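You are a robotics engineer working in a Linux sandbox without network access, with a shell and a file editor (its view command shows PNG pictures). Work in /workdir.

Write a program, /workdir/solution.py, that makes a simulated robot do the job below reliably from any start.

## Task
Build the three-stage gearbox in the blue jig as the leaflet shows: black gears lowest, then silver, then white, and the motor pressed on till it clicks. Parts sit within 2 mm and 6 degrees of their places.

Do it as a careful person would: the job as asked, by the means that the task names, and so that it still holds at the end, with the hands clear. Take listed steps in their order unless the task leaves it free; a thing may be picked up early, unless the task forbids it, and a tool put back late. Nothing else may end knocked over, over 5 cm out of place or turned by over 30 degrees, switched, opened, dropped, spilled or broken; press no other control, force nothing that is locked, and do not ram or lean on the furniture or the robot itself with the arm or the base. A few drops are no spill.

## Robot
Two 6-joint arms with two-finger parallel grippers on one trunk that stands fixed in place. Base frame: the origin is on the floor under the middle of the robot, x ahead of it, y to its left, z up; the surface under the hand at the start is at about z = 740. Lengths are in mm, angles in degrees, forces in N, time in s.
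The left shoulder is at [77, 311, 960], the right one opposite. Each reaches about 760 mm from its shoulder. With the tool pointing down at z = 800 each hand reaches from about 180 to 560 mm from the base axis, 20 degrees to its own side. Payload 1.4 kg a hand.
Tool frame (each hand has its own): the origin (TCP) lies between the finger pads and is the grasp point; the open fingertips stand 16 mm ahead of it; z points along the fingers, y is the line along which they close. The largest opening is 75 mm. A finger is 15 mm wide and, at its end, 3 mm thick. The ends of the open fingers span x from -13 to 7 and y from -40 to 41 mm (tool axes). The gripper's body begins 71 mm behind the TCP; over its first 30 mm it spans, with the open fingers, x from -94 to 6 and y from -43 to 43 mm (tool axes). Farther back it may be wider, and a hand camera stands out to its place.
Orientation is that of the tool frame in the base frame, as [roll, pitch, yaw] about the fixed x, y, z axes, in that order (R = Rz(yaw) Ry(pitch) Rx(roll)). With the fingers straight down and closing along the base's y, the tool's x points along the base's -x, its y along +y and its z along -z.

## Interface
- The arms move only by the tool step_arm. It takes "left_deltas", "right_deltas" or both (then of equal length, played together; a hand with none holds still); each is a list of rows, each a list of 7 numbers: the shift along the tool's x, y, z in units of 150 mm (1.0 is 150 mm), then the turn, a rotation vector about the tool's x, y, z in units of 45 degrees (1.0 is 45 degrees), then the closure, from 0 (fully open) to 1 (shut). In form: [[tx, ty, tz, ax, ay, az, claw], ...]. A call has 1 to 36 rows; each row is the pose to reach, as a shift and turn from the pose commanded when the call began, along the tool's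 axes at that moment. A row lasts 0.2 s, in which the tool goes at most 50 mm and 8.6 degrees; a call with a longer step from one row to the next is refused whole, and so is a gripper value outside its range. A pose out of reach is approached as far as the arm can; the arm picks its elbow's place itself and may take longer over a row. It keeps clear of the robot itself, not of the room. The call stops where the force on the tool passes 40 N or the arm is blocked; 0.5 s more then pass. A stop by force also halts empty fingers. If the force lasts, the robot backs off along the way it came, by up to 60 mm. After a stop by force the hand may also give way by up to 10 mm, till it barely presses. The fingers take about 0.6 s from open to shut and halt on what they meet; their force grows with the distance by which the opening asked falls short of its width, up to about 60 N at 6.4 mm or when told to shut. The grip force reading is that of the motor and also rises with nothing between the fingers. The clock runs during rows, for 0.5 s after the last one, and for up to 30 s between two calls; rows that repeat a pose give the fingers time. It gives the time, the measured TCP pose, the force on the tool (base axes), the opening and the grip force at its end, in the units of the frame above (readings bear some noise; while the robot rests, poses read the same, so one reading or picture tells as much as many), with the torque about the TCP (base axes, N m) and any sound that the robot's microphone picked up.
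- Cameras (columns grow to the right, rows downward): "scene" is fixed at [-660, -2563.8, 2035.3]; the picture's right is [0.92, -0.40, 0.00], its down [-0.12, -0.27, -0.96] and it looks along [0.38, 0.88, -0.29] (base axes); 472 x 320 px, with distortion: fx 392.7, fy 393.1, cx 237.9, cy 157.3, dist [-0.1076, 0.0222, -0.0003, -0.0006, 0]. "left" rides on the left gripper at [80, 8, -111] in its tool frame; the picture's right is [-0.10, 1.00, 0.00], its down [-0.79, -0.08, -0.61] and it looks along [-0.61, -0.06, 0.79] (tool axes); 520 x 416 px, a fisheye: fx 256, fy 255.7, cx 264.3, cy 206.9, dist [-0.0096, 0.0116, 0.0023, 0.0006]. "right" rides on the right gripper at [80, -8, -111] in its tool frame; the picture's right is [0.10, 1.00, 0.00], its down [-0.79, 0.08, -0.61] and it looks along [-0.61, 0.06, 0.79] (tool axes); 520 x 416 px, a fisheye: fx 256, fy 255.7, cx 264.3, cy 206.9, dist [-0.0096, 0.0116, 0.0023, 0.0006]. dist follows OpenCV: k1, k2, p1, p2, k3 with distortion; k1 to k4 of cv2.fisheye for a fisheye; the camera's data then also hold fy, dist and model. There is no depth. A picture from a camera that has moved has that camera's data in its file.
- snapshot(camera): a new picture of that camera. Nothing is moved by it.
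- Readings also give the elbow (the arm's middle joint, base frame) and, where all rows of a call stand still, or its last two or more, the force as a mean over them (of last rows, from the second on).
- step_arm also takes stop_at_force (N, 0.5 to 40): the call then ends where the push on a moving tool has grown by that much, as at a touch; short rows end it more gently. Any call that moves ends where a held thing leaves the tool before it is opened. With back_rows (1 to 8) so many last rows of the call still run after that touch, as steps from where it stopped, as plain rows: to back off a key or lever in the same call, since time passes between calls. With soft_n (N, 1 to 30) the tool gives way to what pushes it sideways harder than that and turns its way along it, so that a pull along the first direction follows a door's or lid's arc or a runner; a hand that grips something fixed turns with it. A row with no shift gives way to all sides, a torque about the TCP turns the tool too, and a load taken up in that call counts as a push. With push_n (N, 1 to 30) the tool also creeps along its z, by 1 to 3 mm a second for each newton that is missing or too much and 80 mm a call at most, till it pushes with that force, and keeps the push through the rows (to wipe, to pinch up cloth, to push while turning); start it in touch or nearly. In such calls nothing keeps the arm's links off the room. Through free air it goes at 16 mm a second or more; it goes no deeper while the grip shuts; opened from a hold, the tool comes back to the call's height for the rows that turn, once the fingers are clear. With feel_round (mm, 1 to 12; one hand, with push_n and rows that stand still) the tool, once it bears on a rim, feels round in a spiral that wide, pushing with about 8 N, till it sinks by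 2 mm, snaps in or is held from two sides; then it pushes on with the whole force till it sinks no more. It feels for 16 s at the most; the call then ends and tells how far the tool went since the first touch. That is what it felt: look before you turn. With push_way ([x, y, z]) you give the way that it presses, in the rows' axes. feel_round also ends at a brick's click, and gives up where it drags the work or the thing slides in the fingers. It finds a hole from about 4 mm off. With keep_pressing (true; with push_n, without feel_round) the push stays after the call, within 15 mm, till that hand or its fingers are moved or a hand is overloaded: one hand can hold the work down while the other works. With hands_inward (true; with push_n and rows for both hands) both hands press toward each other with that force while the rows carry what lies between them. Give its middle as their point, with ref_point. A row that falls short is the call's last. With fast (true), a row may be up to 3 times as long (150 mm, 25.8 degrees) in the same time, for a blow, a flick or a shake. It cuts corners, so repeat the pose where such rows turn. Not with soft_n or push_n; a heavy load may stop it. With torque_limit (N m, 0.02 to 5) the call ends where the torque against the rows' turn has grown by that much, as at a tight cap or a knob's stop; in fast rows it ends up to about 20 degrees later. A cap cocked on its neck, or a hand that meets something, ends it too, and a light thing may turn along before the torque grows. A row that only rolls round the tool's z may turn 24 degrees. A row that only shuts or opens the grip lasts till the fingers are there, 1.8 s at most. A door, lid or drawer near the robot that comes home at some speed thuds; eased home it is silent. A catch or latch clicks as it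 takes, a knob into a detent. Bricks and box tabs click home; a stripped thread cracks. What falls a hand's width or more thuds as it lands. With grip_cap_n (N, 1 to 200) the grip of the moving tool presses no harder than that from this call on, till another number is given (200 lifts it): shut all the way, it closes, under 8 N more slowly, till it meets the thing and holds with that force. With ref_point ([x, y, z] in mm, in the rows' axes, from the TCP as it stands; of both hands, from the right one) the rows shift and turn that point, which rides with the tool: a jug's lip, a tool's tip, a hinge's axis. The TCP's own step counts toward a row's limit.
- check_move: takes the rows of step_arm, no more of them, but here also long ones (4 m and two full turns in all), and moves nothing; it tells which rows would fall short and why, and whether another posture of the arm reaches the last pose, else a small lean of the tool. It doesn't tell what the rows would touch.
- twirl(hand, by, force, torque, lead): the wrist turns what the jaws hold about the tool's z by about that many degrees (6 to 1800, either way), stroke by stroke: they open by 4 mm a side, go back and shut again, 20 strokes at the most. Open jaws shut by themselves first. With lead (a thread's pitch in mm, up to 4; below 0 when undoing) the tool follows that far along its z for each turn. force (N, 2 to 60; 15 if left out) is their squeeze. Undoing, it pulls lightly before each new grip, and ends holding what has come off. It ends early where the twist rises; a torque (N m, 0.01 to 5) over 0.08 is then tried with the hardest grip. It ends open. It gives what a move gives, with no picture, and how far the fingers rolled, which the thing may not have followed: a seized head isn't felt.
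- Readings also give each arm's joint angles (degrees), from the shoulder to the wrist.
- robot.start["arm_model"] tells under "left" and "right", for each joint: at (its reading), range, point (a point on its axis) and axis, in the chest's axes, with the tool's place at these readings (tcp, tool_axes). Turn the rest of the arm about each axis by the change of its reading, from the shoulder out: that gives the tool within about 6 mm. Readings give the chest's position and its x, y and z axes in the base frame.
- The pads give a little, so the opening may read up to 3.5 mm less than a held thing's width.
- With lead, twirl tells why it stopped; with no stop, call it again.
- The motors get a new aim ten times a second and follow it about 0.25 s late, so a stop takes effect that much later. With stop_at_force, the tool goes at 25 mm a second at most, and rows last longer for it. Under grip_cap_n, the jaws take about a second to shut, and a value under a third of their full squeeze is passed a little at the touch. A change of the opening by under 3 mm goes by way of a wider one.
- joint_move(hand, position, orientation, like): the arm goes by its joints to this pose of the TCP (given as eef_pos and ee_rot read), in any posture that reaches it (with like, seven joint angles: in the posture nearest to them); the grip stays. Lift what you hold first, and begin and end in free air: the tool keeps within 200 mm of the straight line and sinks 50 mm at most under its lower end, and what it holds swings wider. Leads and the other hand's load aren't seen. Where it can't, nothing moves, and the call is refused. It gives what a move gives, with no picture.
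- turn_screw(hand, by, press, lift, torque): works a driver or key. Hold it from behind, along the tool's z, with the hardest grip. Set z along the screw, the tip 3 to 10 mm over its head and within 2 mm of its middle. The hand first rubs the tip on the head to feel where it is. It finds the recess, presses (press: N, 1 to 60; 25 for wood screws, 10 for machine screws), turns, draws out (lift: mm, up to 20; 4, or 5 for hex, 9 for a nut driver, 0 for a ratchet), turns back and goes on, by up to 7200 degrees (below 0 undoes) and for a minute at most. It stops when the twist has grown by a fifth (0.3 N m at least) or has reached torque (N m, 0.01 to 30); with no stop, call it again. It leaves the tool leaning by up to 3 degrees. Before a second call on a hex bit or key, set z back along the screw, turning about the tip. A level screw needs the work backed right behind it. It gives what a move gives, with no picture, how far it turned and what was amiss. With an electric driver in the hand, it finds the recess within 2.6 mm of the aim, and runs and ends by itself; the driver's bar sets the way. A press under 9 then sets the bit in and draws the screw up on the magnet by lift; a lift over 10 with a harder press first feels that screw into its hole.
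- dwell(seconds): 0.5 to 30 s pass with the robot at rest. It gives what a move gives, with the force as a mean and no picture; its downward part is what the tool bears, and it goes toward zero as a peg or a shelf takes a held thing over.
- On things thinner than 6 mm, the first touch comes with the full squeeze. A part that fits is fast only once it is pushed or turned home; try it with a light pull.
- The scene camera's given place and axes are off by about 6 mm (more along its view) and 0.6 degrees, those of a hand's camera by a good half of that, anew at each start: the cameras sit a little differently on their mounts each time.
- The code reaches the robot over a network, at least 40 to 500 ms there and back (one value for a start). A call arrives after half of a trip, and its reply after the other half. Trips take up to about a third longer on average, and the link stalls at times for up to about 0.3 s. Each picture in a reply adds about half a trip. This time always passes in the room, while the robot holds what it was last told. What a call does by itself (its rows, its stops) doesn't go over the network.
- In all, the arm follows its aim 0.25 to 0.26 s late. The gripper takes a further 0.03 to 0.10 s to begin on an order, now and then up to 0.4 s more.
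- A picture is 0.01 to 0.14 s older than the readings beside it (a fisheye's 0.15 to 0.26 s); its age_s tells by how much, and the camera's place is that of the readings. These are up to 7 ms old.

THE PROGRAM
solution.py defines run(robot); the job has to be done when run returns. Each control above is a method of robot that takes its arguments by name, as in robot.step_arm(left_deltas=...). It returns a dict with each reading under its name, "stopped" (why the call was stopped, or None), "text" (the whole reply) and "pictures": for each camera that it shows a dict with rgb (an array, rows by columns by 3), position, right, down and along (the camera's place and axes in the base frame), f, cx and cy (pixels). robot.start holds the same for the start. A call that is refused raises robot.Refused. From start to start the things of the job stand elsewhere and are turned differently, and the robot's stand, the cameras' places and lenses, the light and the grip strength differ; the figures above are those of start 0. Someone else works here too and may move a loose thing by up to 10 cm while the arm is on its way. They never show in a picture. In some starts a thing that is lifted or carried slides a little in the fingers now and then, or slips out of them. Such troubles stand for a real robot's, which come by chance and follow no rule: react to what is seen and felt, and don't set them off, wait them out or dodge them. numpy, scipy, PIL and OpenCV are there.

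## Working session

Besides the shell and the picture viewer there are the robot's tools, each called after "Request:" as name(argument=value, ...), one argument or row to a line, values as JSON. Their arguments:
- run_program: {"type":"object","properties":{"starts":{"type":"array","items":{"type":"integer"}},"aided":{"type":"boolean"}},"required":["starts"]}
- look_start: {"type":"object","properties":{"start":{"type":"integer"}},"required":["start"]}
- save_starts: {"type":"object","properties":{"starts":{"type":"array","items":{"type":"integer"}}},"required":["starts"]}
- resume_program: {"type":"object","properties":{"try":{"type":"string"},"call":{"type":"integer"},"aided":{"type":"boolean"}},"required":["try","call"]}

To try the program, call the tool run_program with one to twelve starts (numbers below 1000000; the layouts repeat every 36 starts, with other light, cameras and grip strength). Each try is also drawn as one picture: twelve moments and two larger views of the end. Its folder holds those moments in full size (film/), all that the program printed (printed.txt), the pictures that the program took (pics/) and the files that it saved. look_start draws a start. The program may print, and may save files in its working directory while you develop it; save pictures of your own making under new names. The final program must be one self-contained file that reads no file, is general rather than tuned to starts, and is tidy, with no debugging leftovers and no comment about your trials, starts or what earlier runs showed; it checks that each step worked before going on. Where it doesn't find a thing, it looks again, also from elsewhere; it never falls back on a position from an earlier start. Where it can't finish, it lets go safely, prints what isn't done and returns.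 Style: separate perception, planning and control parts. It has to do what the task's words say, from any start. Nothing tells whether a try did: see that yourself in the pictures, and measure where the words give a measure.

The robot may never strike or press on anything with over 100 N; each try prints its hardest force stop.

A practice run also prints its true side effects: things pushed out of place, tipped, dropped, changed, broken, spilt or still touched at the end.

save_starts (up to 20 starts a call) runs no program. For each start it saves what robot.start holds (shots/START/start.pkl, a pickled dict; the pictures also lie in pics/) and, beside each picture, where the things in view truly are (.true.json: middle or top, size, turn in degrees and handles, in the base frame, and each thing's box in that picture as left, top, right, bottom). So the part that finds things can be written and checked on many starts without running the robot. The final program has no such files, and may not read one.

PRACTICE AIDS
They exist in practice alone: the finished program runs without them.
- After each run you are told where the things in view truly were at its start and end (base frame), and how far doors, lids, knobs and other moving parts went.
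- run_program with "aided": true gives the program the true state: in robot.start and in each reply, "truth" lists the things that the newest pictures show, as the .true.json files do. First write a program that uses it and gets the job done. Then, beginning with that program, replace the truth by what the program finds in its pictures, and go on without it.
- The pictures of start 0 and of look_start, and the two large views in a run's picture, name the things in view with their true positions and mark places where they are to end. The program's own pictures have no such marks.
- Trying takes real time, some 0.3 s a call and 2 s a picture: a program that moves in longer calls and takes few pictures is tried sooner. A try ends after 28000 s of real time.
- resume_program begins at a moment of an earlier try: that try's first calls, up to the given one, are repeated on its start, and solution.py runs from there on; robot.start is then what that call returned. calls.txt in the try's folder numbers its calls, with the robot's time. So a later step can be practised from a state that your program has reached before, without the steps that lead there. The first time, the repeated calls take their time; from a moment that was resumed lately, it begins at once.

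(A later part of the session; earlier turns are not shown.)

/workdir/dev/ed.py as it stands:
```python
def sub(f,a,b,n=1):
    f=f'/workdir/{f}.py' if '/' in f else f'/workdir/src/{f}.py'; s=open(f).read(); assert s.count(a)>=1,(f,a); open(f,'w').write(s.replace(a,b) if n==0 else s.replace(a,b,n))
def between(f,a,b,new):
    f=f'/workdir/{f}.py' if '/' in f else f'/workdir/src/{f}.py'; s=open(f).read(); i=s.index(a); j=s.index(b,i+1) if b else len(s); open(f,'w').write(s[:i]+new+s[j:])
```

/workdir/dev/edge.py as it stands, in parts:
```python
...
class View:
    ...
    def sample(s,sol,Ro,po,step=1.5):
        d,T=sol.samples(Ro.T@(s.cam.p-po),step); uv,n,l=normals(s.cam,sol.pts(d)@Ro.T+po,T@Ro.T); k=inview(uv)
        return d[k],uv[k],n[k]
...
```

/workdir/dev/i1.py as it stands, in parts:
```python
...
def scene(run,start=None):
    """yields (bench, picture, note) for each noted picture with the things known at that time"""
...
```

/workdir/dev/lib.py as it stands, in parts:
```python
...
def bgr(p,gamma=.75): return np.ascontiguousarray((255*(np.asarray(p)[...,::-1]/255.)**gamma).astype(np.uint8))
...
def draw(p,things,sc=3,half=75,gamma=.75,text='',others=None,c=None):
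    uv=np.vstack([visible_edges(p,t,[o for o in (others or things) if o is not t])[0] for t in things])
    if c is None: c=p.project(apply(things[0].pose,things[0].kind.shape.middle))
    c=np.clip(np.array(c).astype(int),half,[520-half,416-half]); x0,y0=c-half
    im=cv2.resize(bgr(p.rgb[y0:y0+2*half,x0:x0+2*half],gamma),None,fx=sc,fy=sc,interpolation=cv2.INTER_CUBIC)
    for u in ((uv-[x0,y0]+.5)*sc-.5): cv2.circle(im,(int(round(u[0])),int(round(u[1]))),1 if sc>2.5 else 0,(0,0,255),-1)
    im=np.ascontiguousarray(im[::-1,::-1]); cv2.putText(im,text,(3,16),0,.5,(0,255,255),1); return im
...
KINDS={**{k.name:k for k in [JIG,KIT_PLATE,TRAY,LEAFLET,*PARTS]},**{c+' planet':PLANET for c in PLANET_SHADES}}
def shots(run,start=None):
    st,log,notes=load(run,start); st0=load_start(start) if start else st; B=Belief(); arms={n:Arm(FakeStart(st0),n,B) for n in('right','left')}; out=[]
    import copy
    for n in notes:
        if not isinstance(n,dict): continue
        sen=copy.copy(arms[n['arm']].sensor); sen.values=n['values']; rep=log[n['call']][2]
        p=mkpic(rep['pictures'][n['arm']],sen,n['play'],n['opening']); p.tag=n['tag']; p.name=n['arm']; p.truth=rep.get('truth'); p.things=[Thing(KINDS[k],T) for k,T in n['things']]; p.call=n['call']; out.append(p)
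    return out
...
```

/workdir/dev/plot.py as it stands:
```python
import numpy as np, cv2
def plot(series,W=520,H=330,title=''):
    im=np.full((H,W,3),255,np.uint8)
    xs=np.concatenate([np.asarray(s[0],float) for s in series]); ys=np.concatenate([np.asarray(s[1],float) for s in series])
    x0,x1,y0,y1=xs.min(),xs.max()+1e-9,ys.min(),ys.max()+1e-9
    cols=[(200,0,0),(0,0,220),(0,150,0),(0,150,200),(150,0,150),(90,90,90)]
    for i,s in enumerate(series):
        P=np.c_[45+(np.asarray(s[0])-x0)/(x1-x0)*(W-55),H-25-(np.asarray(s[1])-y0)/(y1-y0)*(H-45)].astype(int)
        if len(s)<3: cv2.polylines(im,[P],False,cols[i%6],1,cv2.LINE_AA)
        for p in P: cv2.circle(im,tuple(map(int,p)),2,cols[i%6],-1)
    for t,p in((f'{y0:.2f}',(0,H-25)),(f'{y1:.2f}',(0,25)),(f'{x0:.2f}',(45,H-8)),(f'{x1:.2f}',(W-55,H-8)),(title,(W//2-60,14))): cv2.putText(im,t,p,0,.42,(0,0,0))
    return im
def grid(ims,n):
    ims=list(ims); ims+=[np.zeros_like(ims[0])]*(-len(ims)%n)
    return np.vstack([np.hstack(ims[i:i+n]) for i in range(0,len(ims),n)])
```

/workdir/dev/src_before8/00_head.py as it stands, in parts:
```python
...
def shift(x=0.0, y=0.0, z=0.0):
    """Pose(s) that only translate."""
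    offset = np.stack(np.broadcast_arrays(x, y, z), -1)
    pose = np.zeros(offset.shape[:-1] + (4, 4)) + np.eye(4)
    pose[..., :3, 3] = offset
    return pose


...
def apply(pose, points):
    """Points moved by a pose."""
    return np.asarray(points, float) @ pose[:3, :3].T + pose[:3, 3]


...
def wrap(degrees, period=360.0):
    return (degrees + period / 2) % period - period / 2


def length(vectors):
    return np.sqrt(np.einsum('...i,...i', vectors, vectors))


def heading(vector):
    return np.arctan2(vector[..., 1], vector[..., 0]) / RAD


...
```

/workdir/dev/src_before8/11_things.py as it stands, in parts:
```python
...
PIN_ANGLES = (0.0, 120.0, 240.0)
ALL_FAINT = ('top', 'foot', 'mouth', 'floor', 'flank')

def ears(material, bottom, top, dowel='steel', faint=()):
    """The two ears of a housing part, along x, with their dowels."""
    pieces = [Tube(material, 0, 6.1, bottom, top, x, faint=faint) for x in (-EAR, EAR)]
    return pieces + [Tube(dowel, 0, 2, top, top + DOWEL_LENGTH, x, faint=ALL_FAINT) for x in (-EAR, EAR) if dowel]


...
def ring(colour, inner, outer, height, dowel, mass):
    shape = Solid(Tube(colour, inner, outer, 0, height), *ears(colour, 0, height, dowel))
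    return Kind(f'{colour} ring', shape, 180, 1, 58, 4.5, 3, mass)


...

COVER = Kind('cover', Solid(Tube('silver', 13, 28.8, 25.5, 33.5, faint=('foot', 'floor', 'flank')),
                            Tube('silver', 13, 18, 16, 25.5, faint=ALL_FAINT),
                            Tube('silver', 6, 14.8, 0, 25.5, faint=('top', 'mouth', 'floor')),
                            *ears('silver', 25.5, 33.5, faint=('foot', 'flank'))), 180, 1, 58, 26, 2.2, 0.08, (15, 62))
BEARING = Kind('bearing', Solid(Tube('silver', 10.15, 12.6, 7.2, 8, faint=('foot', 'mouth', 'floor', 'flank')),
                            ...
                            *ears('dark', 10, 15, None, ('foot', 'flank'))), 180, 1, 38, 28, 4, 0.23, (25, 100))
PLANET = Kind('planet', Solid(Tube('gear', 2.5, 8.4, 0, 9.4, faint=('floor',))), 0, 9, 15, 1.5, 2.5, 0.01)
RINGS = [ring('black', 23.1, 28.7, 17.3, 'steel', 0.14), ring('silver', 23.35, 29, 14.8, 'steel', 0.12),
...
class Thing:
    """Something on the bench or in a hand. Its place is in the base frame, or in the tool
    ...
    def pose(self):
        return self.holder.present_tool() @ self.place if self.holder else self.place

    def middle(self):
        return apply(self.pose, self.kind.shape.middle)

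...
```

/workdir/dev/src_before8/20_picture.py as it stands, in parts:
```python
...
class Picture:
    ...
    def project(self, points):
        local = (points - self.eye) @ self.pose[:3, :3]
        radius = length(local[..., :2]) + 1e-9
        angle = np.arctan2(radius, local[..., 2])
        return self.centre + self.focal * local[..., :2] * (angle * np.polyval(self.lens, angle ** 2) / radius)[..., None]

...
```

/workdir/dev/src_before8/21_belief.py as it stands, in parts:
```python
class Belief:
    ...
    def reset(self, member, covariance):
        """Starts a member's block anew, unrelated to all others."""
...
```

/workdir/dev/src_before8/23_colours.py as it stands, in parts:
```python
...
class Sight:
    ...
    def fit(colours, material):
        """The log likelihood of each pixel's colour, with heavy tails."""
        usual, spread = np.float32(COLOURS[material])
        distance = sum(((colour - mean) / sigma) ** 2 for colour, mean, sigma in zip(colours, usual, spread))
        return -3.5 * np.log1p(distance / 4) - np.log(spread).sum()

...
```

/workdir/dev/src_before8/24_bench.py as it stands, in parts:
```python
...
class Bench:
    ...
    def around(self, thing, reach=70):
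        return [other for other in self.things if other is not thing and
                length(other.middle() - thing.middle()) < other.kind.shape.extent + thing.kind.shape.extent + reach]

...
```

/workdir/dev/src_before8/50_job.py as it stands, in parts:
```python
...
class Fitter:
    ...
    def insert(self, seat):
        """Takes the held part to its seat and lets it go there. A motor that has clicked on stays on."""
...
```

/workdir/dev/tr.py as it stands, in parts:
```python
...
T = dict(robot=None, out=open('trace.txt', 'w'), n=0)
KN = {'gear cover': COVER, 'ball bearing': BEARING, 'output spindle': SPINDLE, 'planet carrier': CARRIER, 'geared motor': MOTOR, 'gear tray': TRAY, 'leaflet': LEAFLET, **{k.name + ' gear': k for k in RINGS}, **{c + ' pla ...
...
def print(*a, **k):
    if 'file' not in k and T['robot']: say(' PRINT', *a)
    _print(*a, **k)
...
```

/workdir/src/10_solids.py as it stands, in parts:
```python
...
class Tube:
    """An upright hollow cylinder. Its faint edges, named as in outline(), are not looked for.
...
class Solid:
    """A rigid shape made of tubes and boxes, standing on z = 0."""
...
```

View /workdir/view/a.png

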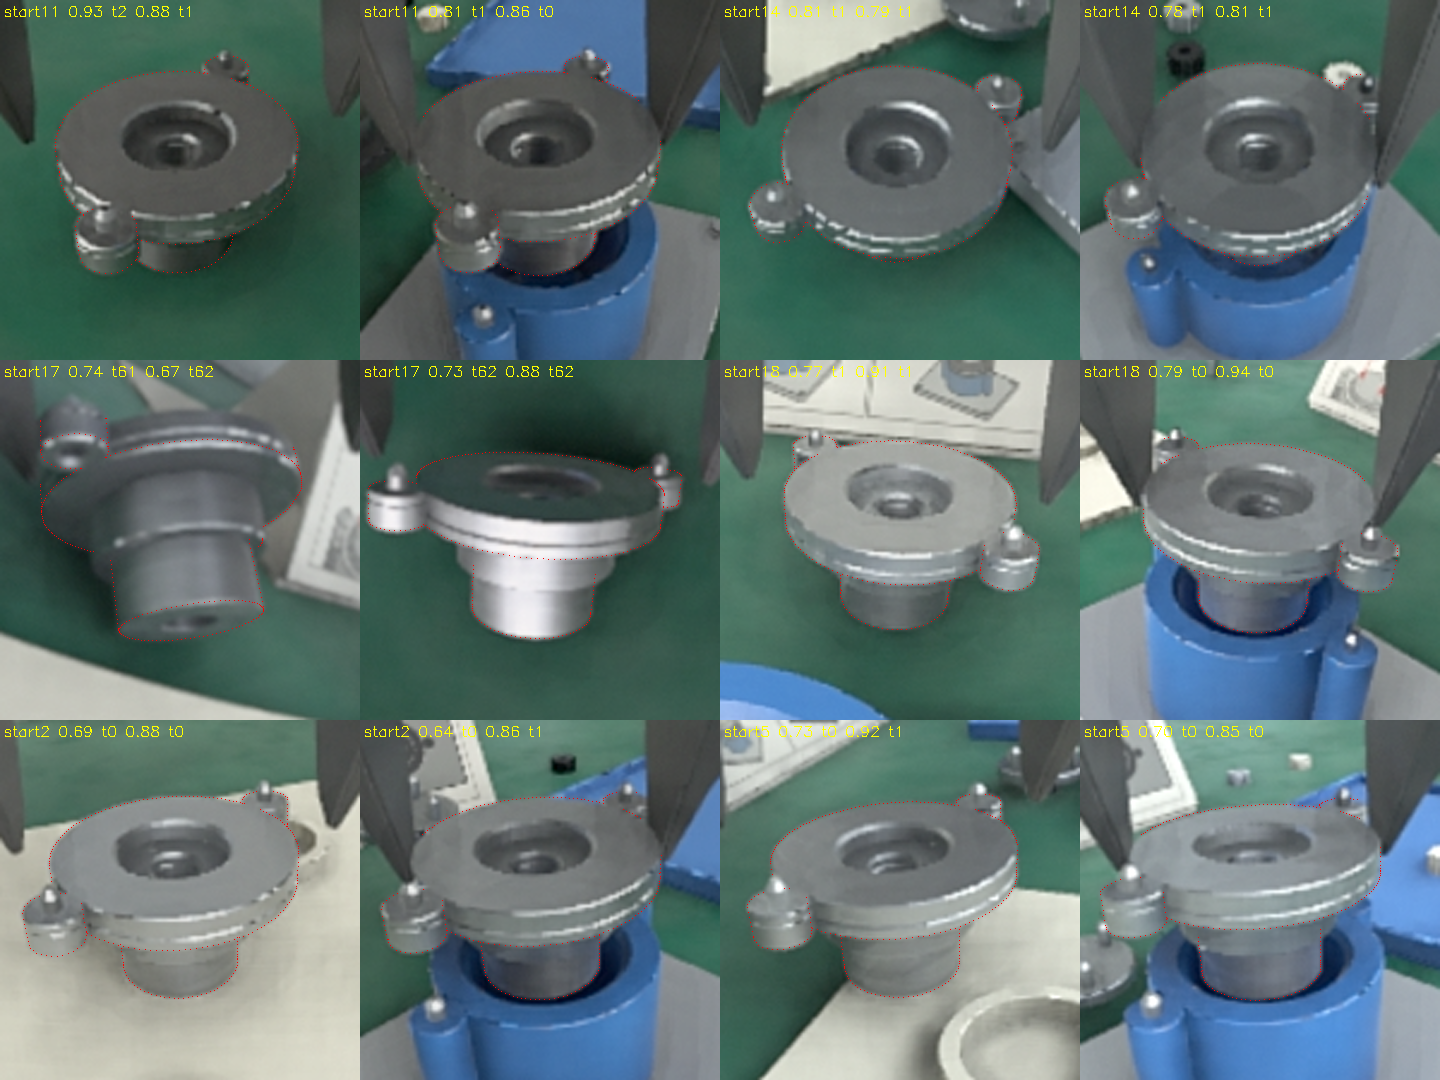

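```bash
cd /workdir/dev; cat > e2.py <<'EOF'
from ed import *
sub('11_things',"shape = Solid(Tube(colour, inner, outer, 0, height), *ears(colour, 0, height, dowel))","shape = Solid(Tube(colour, inner, outer, 0, height, faint=('crease',)), *ears(colour, 0, height, dowel, ('crease',)))")
sub('11_things',"Tube('silver', 13, 28.8, 25.5, 33.5, faint=('foot', 'floor', 'flank')),","Tube('silver', 13, 28.8, 26.2, 33.5, faint=('crease', 'mouth', 'floor')),")
sub('11_things',"Tube('silver', 13, 18, 16, 25.5, faint=ALL_FAINT)","Tube('silver', 13, 18, 16, 26.2, faint=ALL_FAINT)")
sub('11_things',"*ears('silver', 25.5, 33.5, faint=('foot', 'flank')))","*ears('silver', 26.2, 33.5, faint=('crease',)))")
sub('11_things',"Tube('gear', 2.5, 8.4, 0, 9.4, faint=('floor',))","Tube('gear', 2.5, 8.4, 0, 9.4, faint=('crease', 'floor'))")
sub('11_things',"ALL_FAINT = ('top', 'foot', 'mouth', 'floor', 'flank')","ALL_FAINT = ('top', 'foot', 'mouth', 'floor', 'flank')")
EOF
python3 e2.py; cat > k8.py <<'EOF'
from i1 import *
out=[]
for run in sys.argv[1:]:
    for n,make in scene(run):
        if n['tag'] not in('pick','insert','hover','check_seat') or not n['things'] or n['things'][-1][0]!='planet' or n['fits'][-1][0]>.6: continue
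        b,p=make(); T=n['things'][-1][1]; cand=[t for t in b.things if t.kind is PLANET]
        part=min(cand,key=lambda t:length(t.pose[:3,3]-T[:3,3])); part.place=part.pose if n['tag']=='check_seat' else T; part.holder=None
        for k,U in n['things'][:-1]:
            t=min([t for t in b.things if t.kind is KINDS[k]],key=lambda t:length(t.pose[:3,3]-U[:3,3]))
            if t is not part: t.place=U
        b.belief.reset(part,np.diag(np.square([1,1,1,2,2,3] if n['tag']!='pick' else [1.5,1.5,.3,.3,.3,3]))); f=b.fit(p,part)
        out.append((f.support,draw(p,[Thing(PLANET,f.pose)],4,30,text='%s %d %s %.2f'%(run[9:],p.call+1,n['tag'][:6],f.support),others=b.around(part),gamma=.6)))
out.sort(key=lambda o:o[0]); print(len(out))
cv2.imwrite('/workdir/view/a.png',grid([o[1] for o in out[:24]],6))
EOF
python3 k8.py 026_start{0,10,11,13,14,16,17,18,2,22,5,9}
```

```text
66
```

View /workdir/view/a.png

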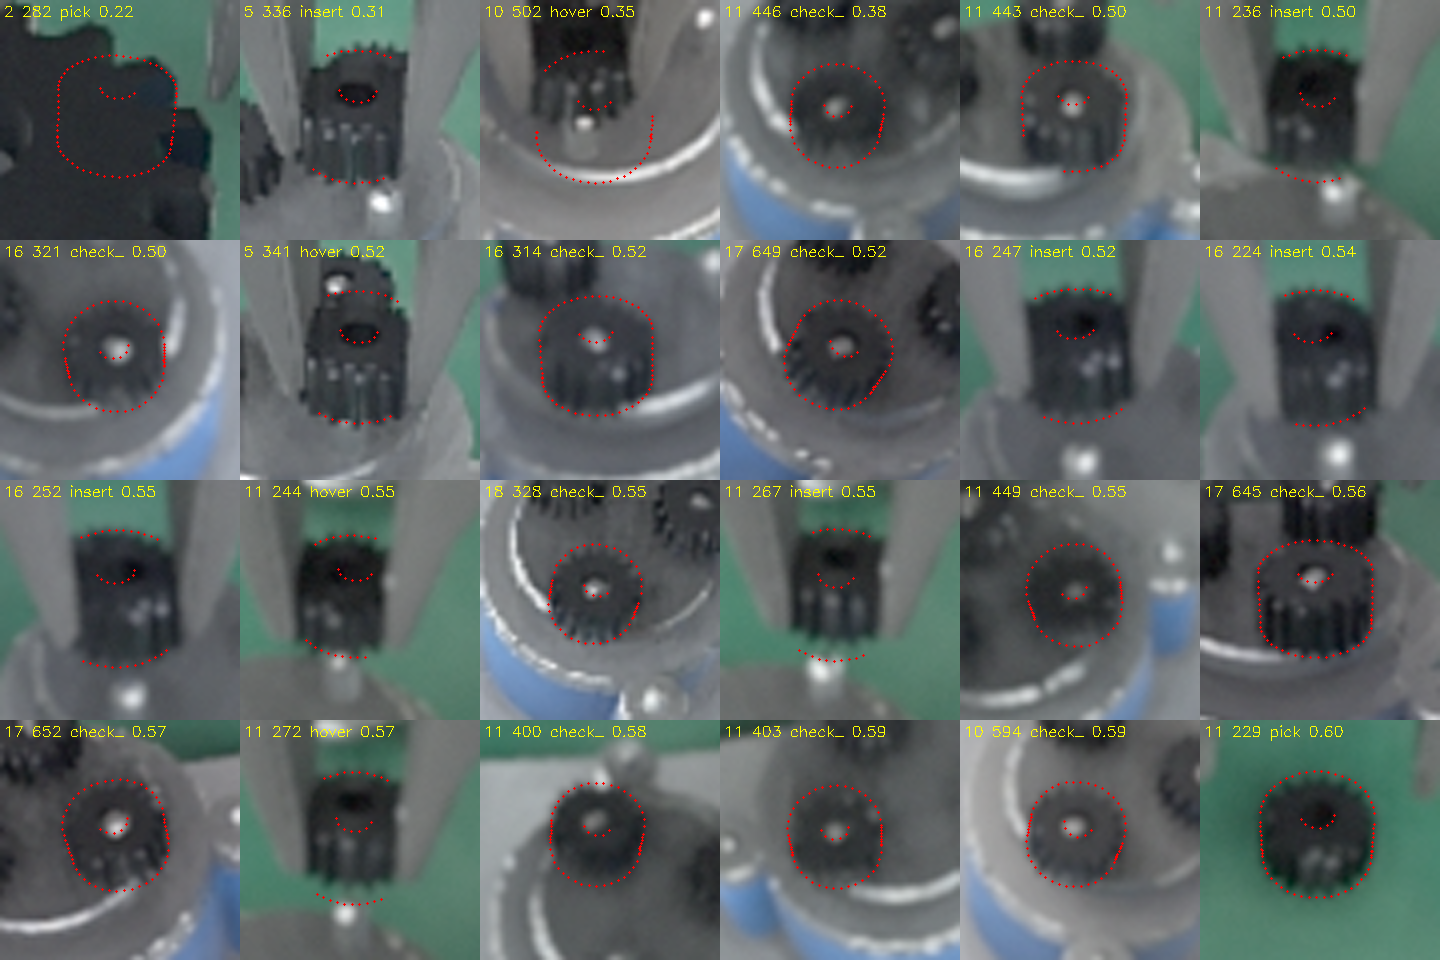

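```bash
cd /workdir/dev; python3 - <<'EOF'
import glob,re,collections
C=collections.defaultdict(list)
for f in sorted(glob.glob('/workdir/runs/02[56]_start*/trace.txt')):
    step=None
    for l in open(f):
        if '== STEP' in l: step=' '.join(l.split()[4:6]); 
        if ' hover 9.5' in l and 'planet' in step:
            if '[0. 0.]' in l.replace('-0.','0.').replace('[ 0.','[0.').replace('  ',' ') and not last: C[step].append(1)
            else: C[step][-1]+=1
            last=True
        if 'grip' in l or 'STEP' in l: last=False
for k,v in C.items(): print(k,collections.Counter(v))
EOF
python3 - <<'EOF'
import sys; sys.path.insert(0,'/workdir/dev')
from lib import *
P={p.call+1:p for p in shots('026_start2')}
ks=[k for k in P if 270<k<292]; print(ks)
cv2.imwrite('/workdir/view/a.png',grid([bgr(P[k].rgb)[::-1,::-1].copy() for k in ks[:3]],3))
EOF
grep -n -B8 -A8 "not under" /workdir/runs/026_start2/trace.txt | cut -c1-170 | head -40
```

```text
black planet Counter({1: 29, 6: 5, 2: 4, 3: 1})
silver planet Counter({1: 18, 2: 2, 3: 1})
white planet Counter({1: 14, 3: 2, 2: 2})
[275, 279, 282, 287, 291]
169- 275      see check_seat spindle 0.63/3  [474.6 -98.7 752.3] yaw -0.6 tilt 1.3 TRUE ou [475.0, -101.0] z753 yaw -92 tilt 0
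170- 275    SEAT planet 0.69/5 [-1.04 -0.36  0.77  0.84  2.74 -0.02] [491.8 -98.9 802.9] yaw -0.6 tilt 1.3 TRUE bl [491.0, -101.0] z804 yaw 0 tilt 0
171- 275 == STEP 5 black planet 2 clock 479 cpu 29 []
172- 275   plan planet -0.94 [568.7 -52.  740. ] yaw 0.0 tilt 0.0 right pitch 22 cost 2.7  
173- 279      see inspect planet 0.70/1  [568.2 -52.5 740. ] yaw -0.0 tilt 0.0 TRUE bl [568.0, -55.0] z740 yaw -127 tilt 0
174- 279   plan planet -0.94 [568.2 -52.5 740. ] yaw -0.0 tilt 0.0 right pitch 22 cost 1.7  
175- 280      settle 1.09 in 0 [ 1.09  0.02  0.02  0.17 -0.11 -0.2 ] [ 1.09  0.02  0.02  0.17 -0.11 -0.2 ]
176- 282      see pick planet 0.16/13 BAD [568.2 -52.5 740. ] yaw -0.0 tilt 0.0 TRUE bl [568.0, -55.0] z740 yaw -127 tilt 0
177: 282  PRINT The black planet 2 is tried again: it is not under the hand.
178- 282  RECOVER {'regrip': False} False
179- 283     grip 29.0 -> 28.7 0N [567.41 -52.25 768.49]
180- 287   plan planet -1.06 [569.2 -54.7 740. ] yaw 0.0 tilt 0.0 right pitch 22 cost 2.7  
181- 291      see inspect planet 0.73/1  [568.4 -54.7 740. ] yaw -0.0 tilt 0.0 TRUE bl [568.0, -55.0] z740 yaw -127 tilt 0
182- 291   plan planet -0.86 [568.4 -54.7 740. ] yaw -0.0 tilt 0.0 right pitch 22 cost 1.7  
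183- 292      settle 1.55 in 0 [ 0.47 -0.6  -3.62 -0.04  0.21 -0.01] [ 0.47 -0.6  -3.62 -0.04  0.21 -0.01]
184- 294      see pick planet 0.62/2  [568.6 -54.4 740. ] yaw -0.0 tilt 0.1 TRUE bl [568.0, -55.0] z740 yaw -127 tilt 0
185- 297      settle 0.63 in 3 [ 1.11  0.12 -4.    0.    0.13  0.01] [ 0.39 -0.31 -0.38  0.5   0.31 -1.32]
```

View /workdir/view/a.png

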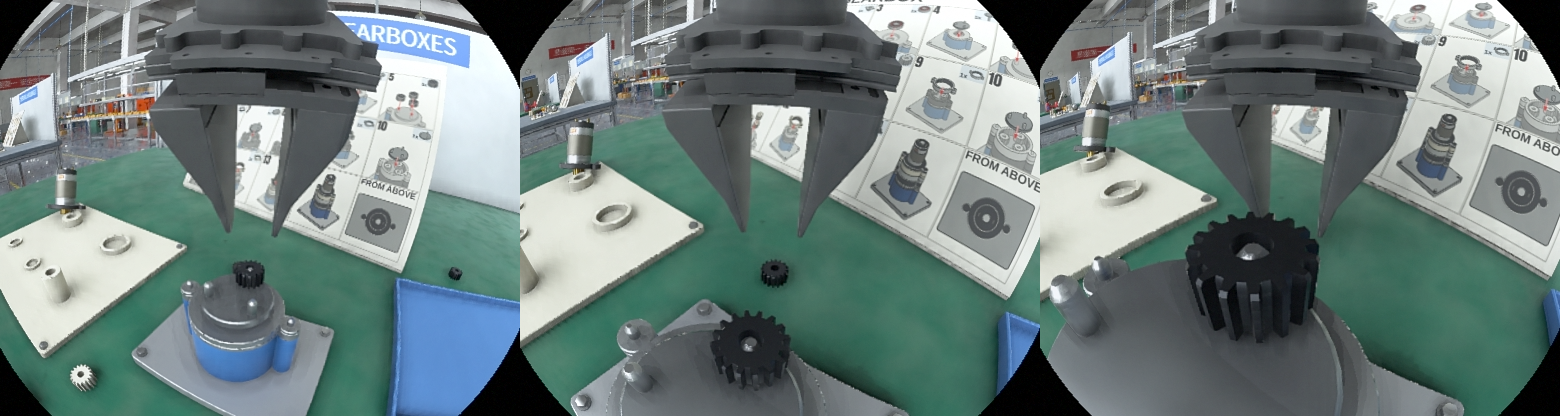

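```bash
cd /workdir/runs; grep -c "does not go in" 02[56]_start*/trace.txt | grep -v ":0"; f=$(grep -l "does not go in" 026_start*/trace.txt | head -1); echo $f; n=$(grep -n "does not go in" $f | head -1 | cut -d: -f1); sed -n "$((n-62)),$((n+3))p" $f | grep -v settle | cut -c1-150
```

```text
025_start1/trace.txt:8
025_start20/trace.txt:1
025_start3/trace.txt:1
026_start16/trace.txt:5
026_start2/trace.txt:4
026_start16/trace.txt
 345     dip 7.0 -> 0.3 [ 528.08 -295.35  755.39] lack 0.15
 345     floor -1.1
 346     grip 8.5 -> 13.4 36N [ 528.25 -295.41  756.19]
 346     take planet tips -0.0
 350      see insert jig 0.94/13 
 350      see insert cover 0.79/6 
 350      see insert spindle 0.51/1  [475.   48.7 751.8] yaw 1.7 tilt 1.7 TRUE ou [475.0, 49.0] z753 yaw 160 tilt 0
 350      see insert planet 0.85/3  [461.5  65.7 820.8] yaw 121.7 tilt 3.4 TRUE bl [462.0, 67.0] z820 yaw -160 tilt 2
 350    hover 9.5 [0. 0.] q [43. 51. 52. 51.  4. 10.]
 353      see hover jig 0.93/2 
 353      see hover cover 0.87/3 
 353      see hover spindle 0.66/1  [475.   48.6 751.8] yaw 1.5 tilt 1.6 TRUE ou [475.0, 49.0] z753 yaw 160 tilt 0
 353      see hover planet 0.74/0  [468.2  62.2 814.1] yaw 122.0 tilt 2.0 TRUE bl [469.0, 64.0] z814 yaw -160 tilt 1
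 360     dip 6.4 -> 0.5 [ -0.26  -0.64 -10.4    0.51  -0.33  -1.18] lack 0.15
 362     press 5 [ -0.73  -0.55 -10.7    0.46  -0.28  -1.12] False
 363    hover 9.5 [0. 0.] q [42. 49. 55. 46.  4.  9.]
 365      see hover jig 0.93/1 
 365      see hover cover 0.88/4 
 365      see hover spindle 0.62/1  [475.1  48.5 751.8] yaw 1.0 tilt 1.6 TRUE ou [475.0, 49.0] z753 yaw 159 tilt 0
 365      see hover planet 0.72/0  [469.3  62.1 818.1] yaw 122.5 tilt 2.1 TRUE bl [470.0, 63.0] z819 yaw -159 tilt 1
 367     dip 10.2 -> 4.8 [ 0.16 -0.33 -9.92  0.88 -1.24 -1.09] lack 0.15
 369     press 5 [ 0.45 -1.35 -9.98  0.8  -1.15 -1.19] False
 370    hover 9.5 [-1.18 -1.08] q [42. 49. 55. 47.  5.  9.]
 373      see hover jig 0.90/5 
 373      see hover cover 0.91/1 
 373      see hover spindle 0.56/1  [475.   48.7 751.9] yaw 1.4 tilt 1.6 TRUE ou [475.0, 49.0] z753 yaw 159 tilt 0
 373      see hover planet 0.74/0  [468.5  60.3 817.9] yaw 123.2 tilt 2.7 TRUE bl [469.0, 61.0] z819 yaw -158 tilt 0
 380     dip 10.8 -> 5.1 [  1.4    0.7  -10.14   1.3   -2.11  -0.29] lack 0.15
 382     press 5 [ 0.98  1.74 -9.9   1.42 -2.22 -0.18] False
 383    hover 9.5 [1.18 1.08] q [42. 50. 54. 49.  5. 10.]
 388      see hover jig 0.96/1 
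 388      see hover cover 0.78/3 
 388      see hover spindle 0.66/1  [475.   48.7 751.9] yaw 1.2 tilt 1.6 TRUE ou [475.0, 49.0] z753 yaw 159 tilt 0
 388      see hover planet 0.70/0  [469.   62.3 814.5] yaw 120.6 tilt 2.3 TRUE bl [469.0, 63.0] z815 yaw -161 tilt 3
 395     dip 6.9 -> 1.5 [-0.45 -0.1  -9.83  0.24 -0.7   0.03] lack 0.15
 397     press 5 [ -1.15   0.07 -10.1    0.24  -0.69   0.11] False
 398    hover 9.5 [-1.08  1.18] q [42. 49. 57. 45.  5. 10.]
 402      see hover jig 0.92/2 
 402      see hover cover 0.86/3 
 402      see hover spindle 0.64/1  [475.   48.6 751.9] yaw 0.4 tilt 1.6 TRUE ou [476.0, 49.0] z753 yaw 159 tilt 0
 402      see hover planet 0.71/0  [468.2  63.4 816.7] yaw 122.8 tilt 2.6 TRUE bl [468.0, 64.0] z817 yaw -159 tilt 2
 406     dip 9.4 -> 4.1 [ 0.86 -1.49 -9.71  0.2  -1.6  -1.79] lack 0.15
 408     press 5 [ 0.45 -1.62 -9.77  0.18 -1.57 -1.78] False
 409    hover 9.5 [ 1.08 -1.18] q [42. 49. 56. 46.  4.  9.]
 412      see hover jig 0.95/1 
 412      see hover cover 0.86/2 
 412      see hover spindle 0.63/1  [475.   48.7 751.9] yaw -0.1 tilt 1.6 TRUE ou [476.0, 49.0] z753 yaw 159 tilt 0
 412      see hover planet 0.81/0  [470.4  61.8 818.5] yaw 121.6 tilt 2.7 TRUE bl [470.0, 62.0] z819 yaw -160 tilt 1
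 413     dip 10.7 -> 5.9 [-0.82  1.13 -9.16  1.61 -1.71 -1.68] lack 0.15
 415     press 5 [-0.18  0.28 -9.37  1.59 -1.69 -1.79] False
 415  PRINT The black planet 2 is tried again: it does not go in.
 415  RECOVER {'regrip': False} True
 416     grip 8.5 -> 13.4 36N [-0.2   0.27 -9.24  1.6  -1.7  -1.8 ]
 420      see insert jig 0.97/2 
```

```bash
cd /workdir/dev; grep -n "does not go in" ../runs/026_start2/trace.txt ../runs/026_start16/trace.txt | cut -c1-120; cat > k9.py <<'EOF'
from i1 import *
ims=[]
for a in sys.argv[1:]:
    run,calls=a.split(':'); calls=[int(c) for c in calls.split(',')]
    for n,make in scene(run):
        if n['call']+1 in calls:
            b,p=make(); ts=[Thing(KINDS[k],T) for k,T in n['things'] if KINDS[k].period in(0,120)]
            ims.append(draw(p,ts,4,45,text='%s %d %s'%(run[9:],p.call+1,n['tag'][:6]),gamma=.6))
cv2.imwrite('/workdir/view/a.png',grid(ims,4))
EOF
grep "see .* spindle" ../runs/026_start16/trace.txt | head -22 | cut -c1-130;  grep "see .* \(spindle\|carrier\)" ../runs/026_start2/trace.txt | awk '{print $1,$3,$4,$5,$(NF-11),$(NF-2)}' | tr '\n' ';' | cut -c1-3000
```

```text
../runs/026_start2/trace.txt:744: 882  PRINT The motor is tried again: it does not go in.
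../runs/026_start2/trace.txt:805: 959  PRINT The motor is tried again: it does not go in.
../runs/026_start2/trace.txt:930:1120  PRINT The motor is tried again: it does not go in.
../runs/026_start2/trace.txt:991:1185  PRINT The motor is tried again: it does not go in.
../runs/026_start16/trace.txt:306: 415  PRINT The black planet 2 is tried again: it does not go in.
../runs/026_start16/trace.txt:367: 490  PRINT The black planet 2 is tried again: it does not go in.
../runs/026_start16/trace.txt:443: 598  PRINT The black planet 2 is tried again: it does not go in.
../runs/026_start16/trace.txt:504: 681  PRINT The black planet 2 is tried again: it does not go in.
../runs/026_start16/trace.txt:580: 785  PRINT The black planet 2 is tried again: it does not go in.
 153      see inspect spindle 0.68/0  [298.8 119.6 741. ] yaw 15.5 tilt 0.2 TRUE ou [299.0, 122.0] z740 yaw 166 tilt 0
 156      see pick spindle 0.61/2  [298.9 119.2 741. ] yaw 15.4 tilt 0.3 TRUE ou [299.0, 122.0] z740 yaw 166 tilt 0
 163      see insert spindle 0.69/0  [475.   48.7 813.9] yaw 1.3 tilt 0.9 TRUE ou [476.0, 48.0] z814 yaw 150 tilt 1
 167      see hover spindle 0.67/0  [477.1  48.4 802.2] yaw -0.9 tilt 0.3 TRUE ou [477.0, 48.0] z803 yaw 148 tilt 1
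 191      see insert spindle 0.57/5  [475.5  49.1 752.1] yaw -0.4 tilt 1.3 TRUE ou [475.0, 49.0] z753 yaw 150 tilt 0
 195      see hover spindle 0.55/2  [475.4  49.2 751.9] yaw -0.2 tilt 1.4 TRUE ou [475.0, 49.0] z753 yaw 150 tilt 0
 204      see check_seat spindle 0.59/3  [475.4  49.3 751.9] yaw -0.5 tilt 1.5 TRUE ou [475.0, 50.0] z753 yaw 151 tilt 0
 219      see insert spindle 0.52/7  [475.2  49.2 751.9] yaw -0.4 tilt 1.6 TRUE ou [475.0, 50.0] z753 yaw 151 tilt 0
 224      see insert spindle 0.48/3  [475.2  49.  751.9] yaw -0.3 tilt 1.6 TRUE ou [475.0, 50.0] z753 yaw 151 tilt 0
 247      see insert spindle 0.59/1  [475.2  49.1 751.8] yaw -0.3 tilt 1.6 TRUE ou [475.0, 50.0] z753 yaw 151 tilt 0
 252      see insert spindle 0.55/4  [475.1  49.  751.8] yaw -0.3 tilt 1.6 TRUE ou [475.0, 50.0] z753 yaw 151 tilt 0
 275      see insert spindle 0.63/1  [475.2  48.9 751.8] yaw -0.4 tilt 1.6 TRUE ou [475.0, 50.0] z753 yaw 151 tilt 0
 279      see hover spindle 0.62/2  [475.1  48.9 751.8] yaw -0.4 tilt 1.6 TRUE ou [475.0, 50.0] z753 yaw 151 tilt 0
 294      see hover spindle 0.59/3  [475.1  48.8 751.8] yaw 0.6 tilt 1.6 TRUE ou [476.0, 50.0] z753 yaw 149 tilt 0
 314      see check_seat spindle 0.50/2  [475.   48.9 751.8] yaw 1.3 tilt 1.7 TRUE ou [475.0, 49.0] z753 yaw 160 tilt 0
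 350      see insert spindle 0.51/1  [475.   48.7 751.8] yaw 1.7 tilt 1.7 TRUE ou [475.0, 49.0] z753 yaw 160 tilt 0
 353      see hover spindle 0.66/1  [475.   48.6 751.8] yaw 1.5 tilt 1.6 TRUE ou [475.0, 49.0] z753 yaw 160 tilt 0
 365      see hover spindle 0.62/1  [475.1  48.5 751.8] yaw 1.0 tilt 1.6 TRUE ou [475.0, 49.0] z753 yaw 159 tilt 0
 373      see hover spindle 0.56/1  [475.   48.7 751.9] yaw 1.4 tilt 1.6 TRUE ou [475.0, 49.0] z753 yaw 159 tilt 0
 388      see hover spindle 0.66/1  [475.   48.7 751.9] yaw 1.2 tilt 1.6 TRUE ou [475.0, 49.0] z753 yaw 159 tilt 0
 402      see hover spindle 0.64/1  [475.   48.6 751.9] yaw 0.4 tilt 1.6 TRUE ou [476.0, 49.0] z753 yaw 159 tilt 0
 412      see hover spindle 0.63/1  [475.   48.7 751.9] yaw -0.1 tilt 1.6 TRUE ou [476.0, 49.0] z753 yaw 159 tilt 0
214 inspect spindle 0.81/0 -50.8 -139;218 pick spindle 0.79/5 -51.4 -139;226 insert spindle 0.79/1 1.3 -88;232 hover spindle 0.75/1 0.1 -89;261 insert spindle 0.65/2 -0.4 -89;265 hover spindle 0.63/1 -0.2 -89;275 check_seat spindle 0.63/3 -0.6 -92;304 insert spindle 0.60/2 -0.6 -92;307 hover spindle 0.62/2 -0.5 -92;315 check_seat spindle 0.74/2 -2.1 -92;332 insert spindle 0.76/6 -2.3 -92;335 hover spindle 0.63/2 -2.4 -92;346 check_seat spindle 0.76/1 -0.8 -91;358 insert spindle 0.72/4 -0.3 -91;362 hover spindle 0.61/2 -0.3 -91;374 check_seat spindle 0.56/2 -0.3 -91;377 inspect carrier 0.74/0 38.2 -50;381 pick carrier 0.74/6 38.8 -50;393 insert spindle 0.51/1 -0.4 -91;393 insert carrier 0.70/2 -1.9 -90;397 hover spindle 0.47/1 -0.5 -91;397 hover carrier 0.64/0 -0.1 -88;407 check_seat spindle 0.45/1 -0.5 -91;424 insert carrier 0.76/4 -0.1 -87;428 hover carrier 0.70/1 0.1 -87;441 check_seat carrier 0.81/3 1.2 -90;454 insert carrier 0.78/1 1.0 -90;458 hover carrier 0.75/1 1.0 -90;473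 check_seat carrier 0.75/13 -0.4 -90;488 insert carrier 0.86/4 0.1 -90;492 hover carrier 0.86/3 0.0 -90;502 check_seat carrier 0.87/1 -0.1 -90;514 insert carrier 0.60/11 -0.2 -90;517 hover carrier 0.56/5 -0.9 -90;529 check_seat carrier 0.79/1 -0.8 -90;538 inspect carrier 0.82/0 -59.9 -31;542 pick carrier 0.77/3 -60.5 -31;549 insert carrier 0.45/3 -0.9 -90;549 insert carrier 0.72/5 -3.8 -91;552 hover carrier 0.53/2 -0.7 -90;552 hover carrier 0.68/1 -0.1 -88;562 check_seat carrier 0.00/inf -0.7 -90;576 insert carrier 0.59/7 2.2 -87;580 hover carrier 0.55/2 2.2 -87;587 check_seat carrier 0.49/4 2.4 -88;605 insert carrier 0.49/2 2.4 -88;609 hover carrier 0.56/3 2.3 -88;623 check_seat carrier 0.68/6 -0.0 -91;646 insert carrier 0.75/3 -0.0 -91;649 hover carrier 0.70/5 0.3 -91;661 check_seat carrier 0.64/2 1.6 -91;682 insert carrier 0.61/3 1.2 -91;686 hover carrier 0.64/2 1.5 -91;693 hover carrier 0.62/4 3.3 -91;699 hover carrier 0.64/2 1.4 -91;715 check_seat carrier 0.58/2 3.5 -90;728 insert carrier 0.73/4 4.0 -90;732 hover carrier 0.67/3 4.2 -90;746 check_seat carrier 0.41/2 4.2 -90;766 insert carrier 0.35/3 4.3 -90;772 hover carrier 0.00/inf 4.2 -90;804 insert carrier 0.33/2 4.2 -90;810 hover carrier 0.00/inf 4.2 -90;825 hover carrier 0.00/inf 4.2 -90;838 hover carrier 0.00/inf 4.2 -90;854 hover carrier 0.00/inf 4.2 -90;867 hover carrier 0.00/inf 4.2 -90;879 hover carrier 0.00/inf 4.2 -90;887 insert carrier 0.21/2 4.2 -90;890 hover carrier 0.00/inf 4.2 -90;905 hover carrier 0.00/inf 4.2 -90;919 hover carrier 0.00/inf 4.2 -90;930 hover carrier 0.00/inf 4.2 -89;941 hover carrier 0.00/inf 4.2 -89;951 hover carrier 0.00/inf 4.2 -89;985 insert carrier 0.43/3 4.2 -89;991 hover carrier 0.00/inf 4.2 -89;1005 insert carrier 0.44/1 4.2 -90;1008 hover carrier 0.00/inf 4.2 -90;1048 insert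 carrier 0.50/2 3.9 -92;1054 hover carrier 0.00/inf 3.9 -91;1062 hover carrier 0.00/inf 3.9 -91;1076 hover carrier 0.00/inf 3.9 -91;1084 hover carrier 0.00/inf 3.9 -91;1098 hover carrier 0.00/inf 3.9 -90
```

```bash
cd /workdir/dev; cat > m1.py <<'EOF'
# collects pictures in which the top disc is to be seen
from i1 import *
def disc_cases(run):
    for n,make in scene(run):
        if n['tag'] not in('insert','hover','check_seat') or not n['things']: continue
        K=[k for k in n['known'] if k[3] or k[2]]
        if not K: continue
        held=[k for k in K if k[2]]
        if (held and held[0][0]!='planet') or (not held and n['things'][-1][0]!='planet'): continue
        b,p=make(); discs=[t for t in b.things if t.fitted and t.kind.period==120]
        if not discs or not p.truth: continue
        d=max(discs,key=lambda t:t.middle()[2])
        for k,T in n['things']:
            t=min([t for t in b.things if t.kind is KINDS[k]],key=lambda t:length(t.pose[:3,3]-T[:3,3]))
            if not t.holder and not (t.kind is PLANET): t.place=T
        U=[u for u in p.truth if KN.get(u['name']) is d.kind and length(d.middle()-u['centre'])<8]
        if U: yield n,b,p,d,wrap(U[0]['yaw']+90-heading(d.pose[:3,0]),120)
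if __name__=='__main__':
    import random; random.seed(int(sys.argv[1])); ims=[]
    for run in sys.argv[2:]:
        C=list(disc_cases(run))
        for n,b,p,d,err in random.sample(C,min(len(C),4)):
            c=p.project(apply(d.pose,(0,0,d.kind.shape.height-3)))
            ims.append(draw(p,[Thing(PLANET,shift(z=-1000))],3,45,text='%s %d %s %.0f'%(run[4:],p.call+1,n['tag'][:3],err),gamma=.7,c=c))
    cv2.imwrite('/workdir/view/a.png',grid(ims,6))
EOF
python3 m1.py 1 026_start{10,11,16,18,2,5}; ls ../runs | grep 025
```

```text
025_start0
025_start1
025_start14
025_start18
025_start20
025_start3
025_start4
025_start7
c025_start0
c025_start1
c025_start14
c025_start18
c025_start20
c025_start3
c025_start4
c025_start7
```

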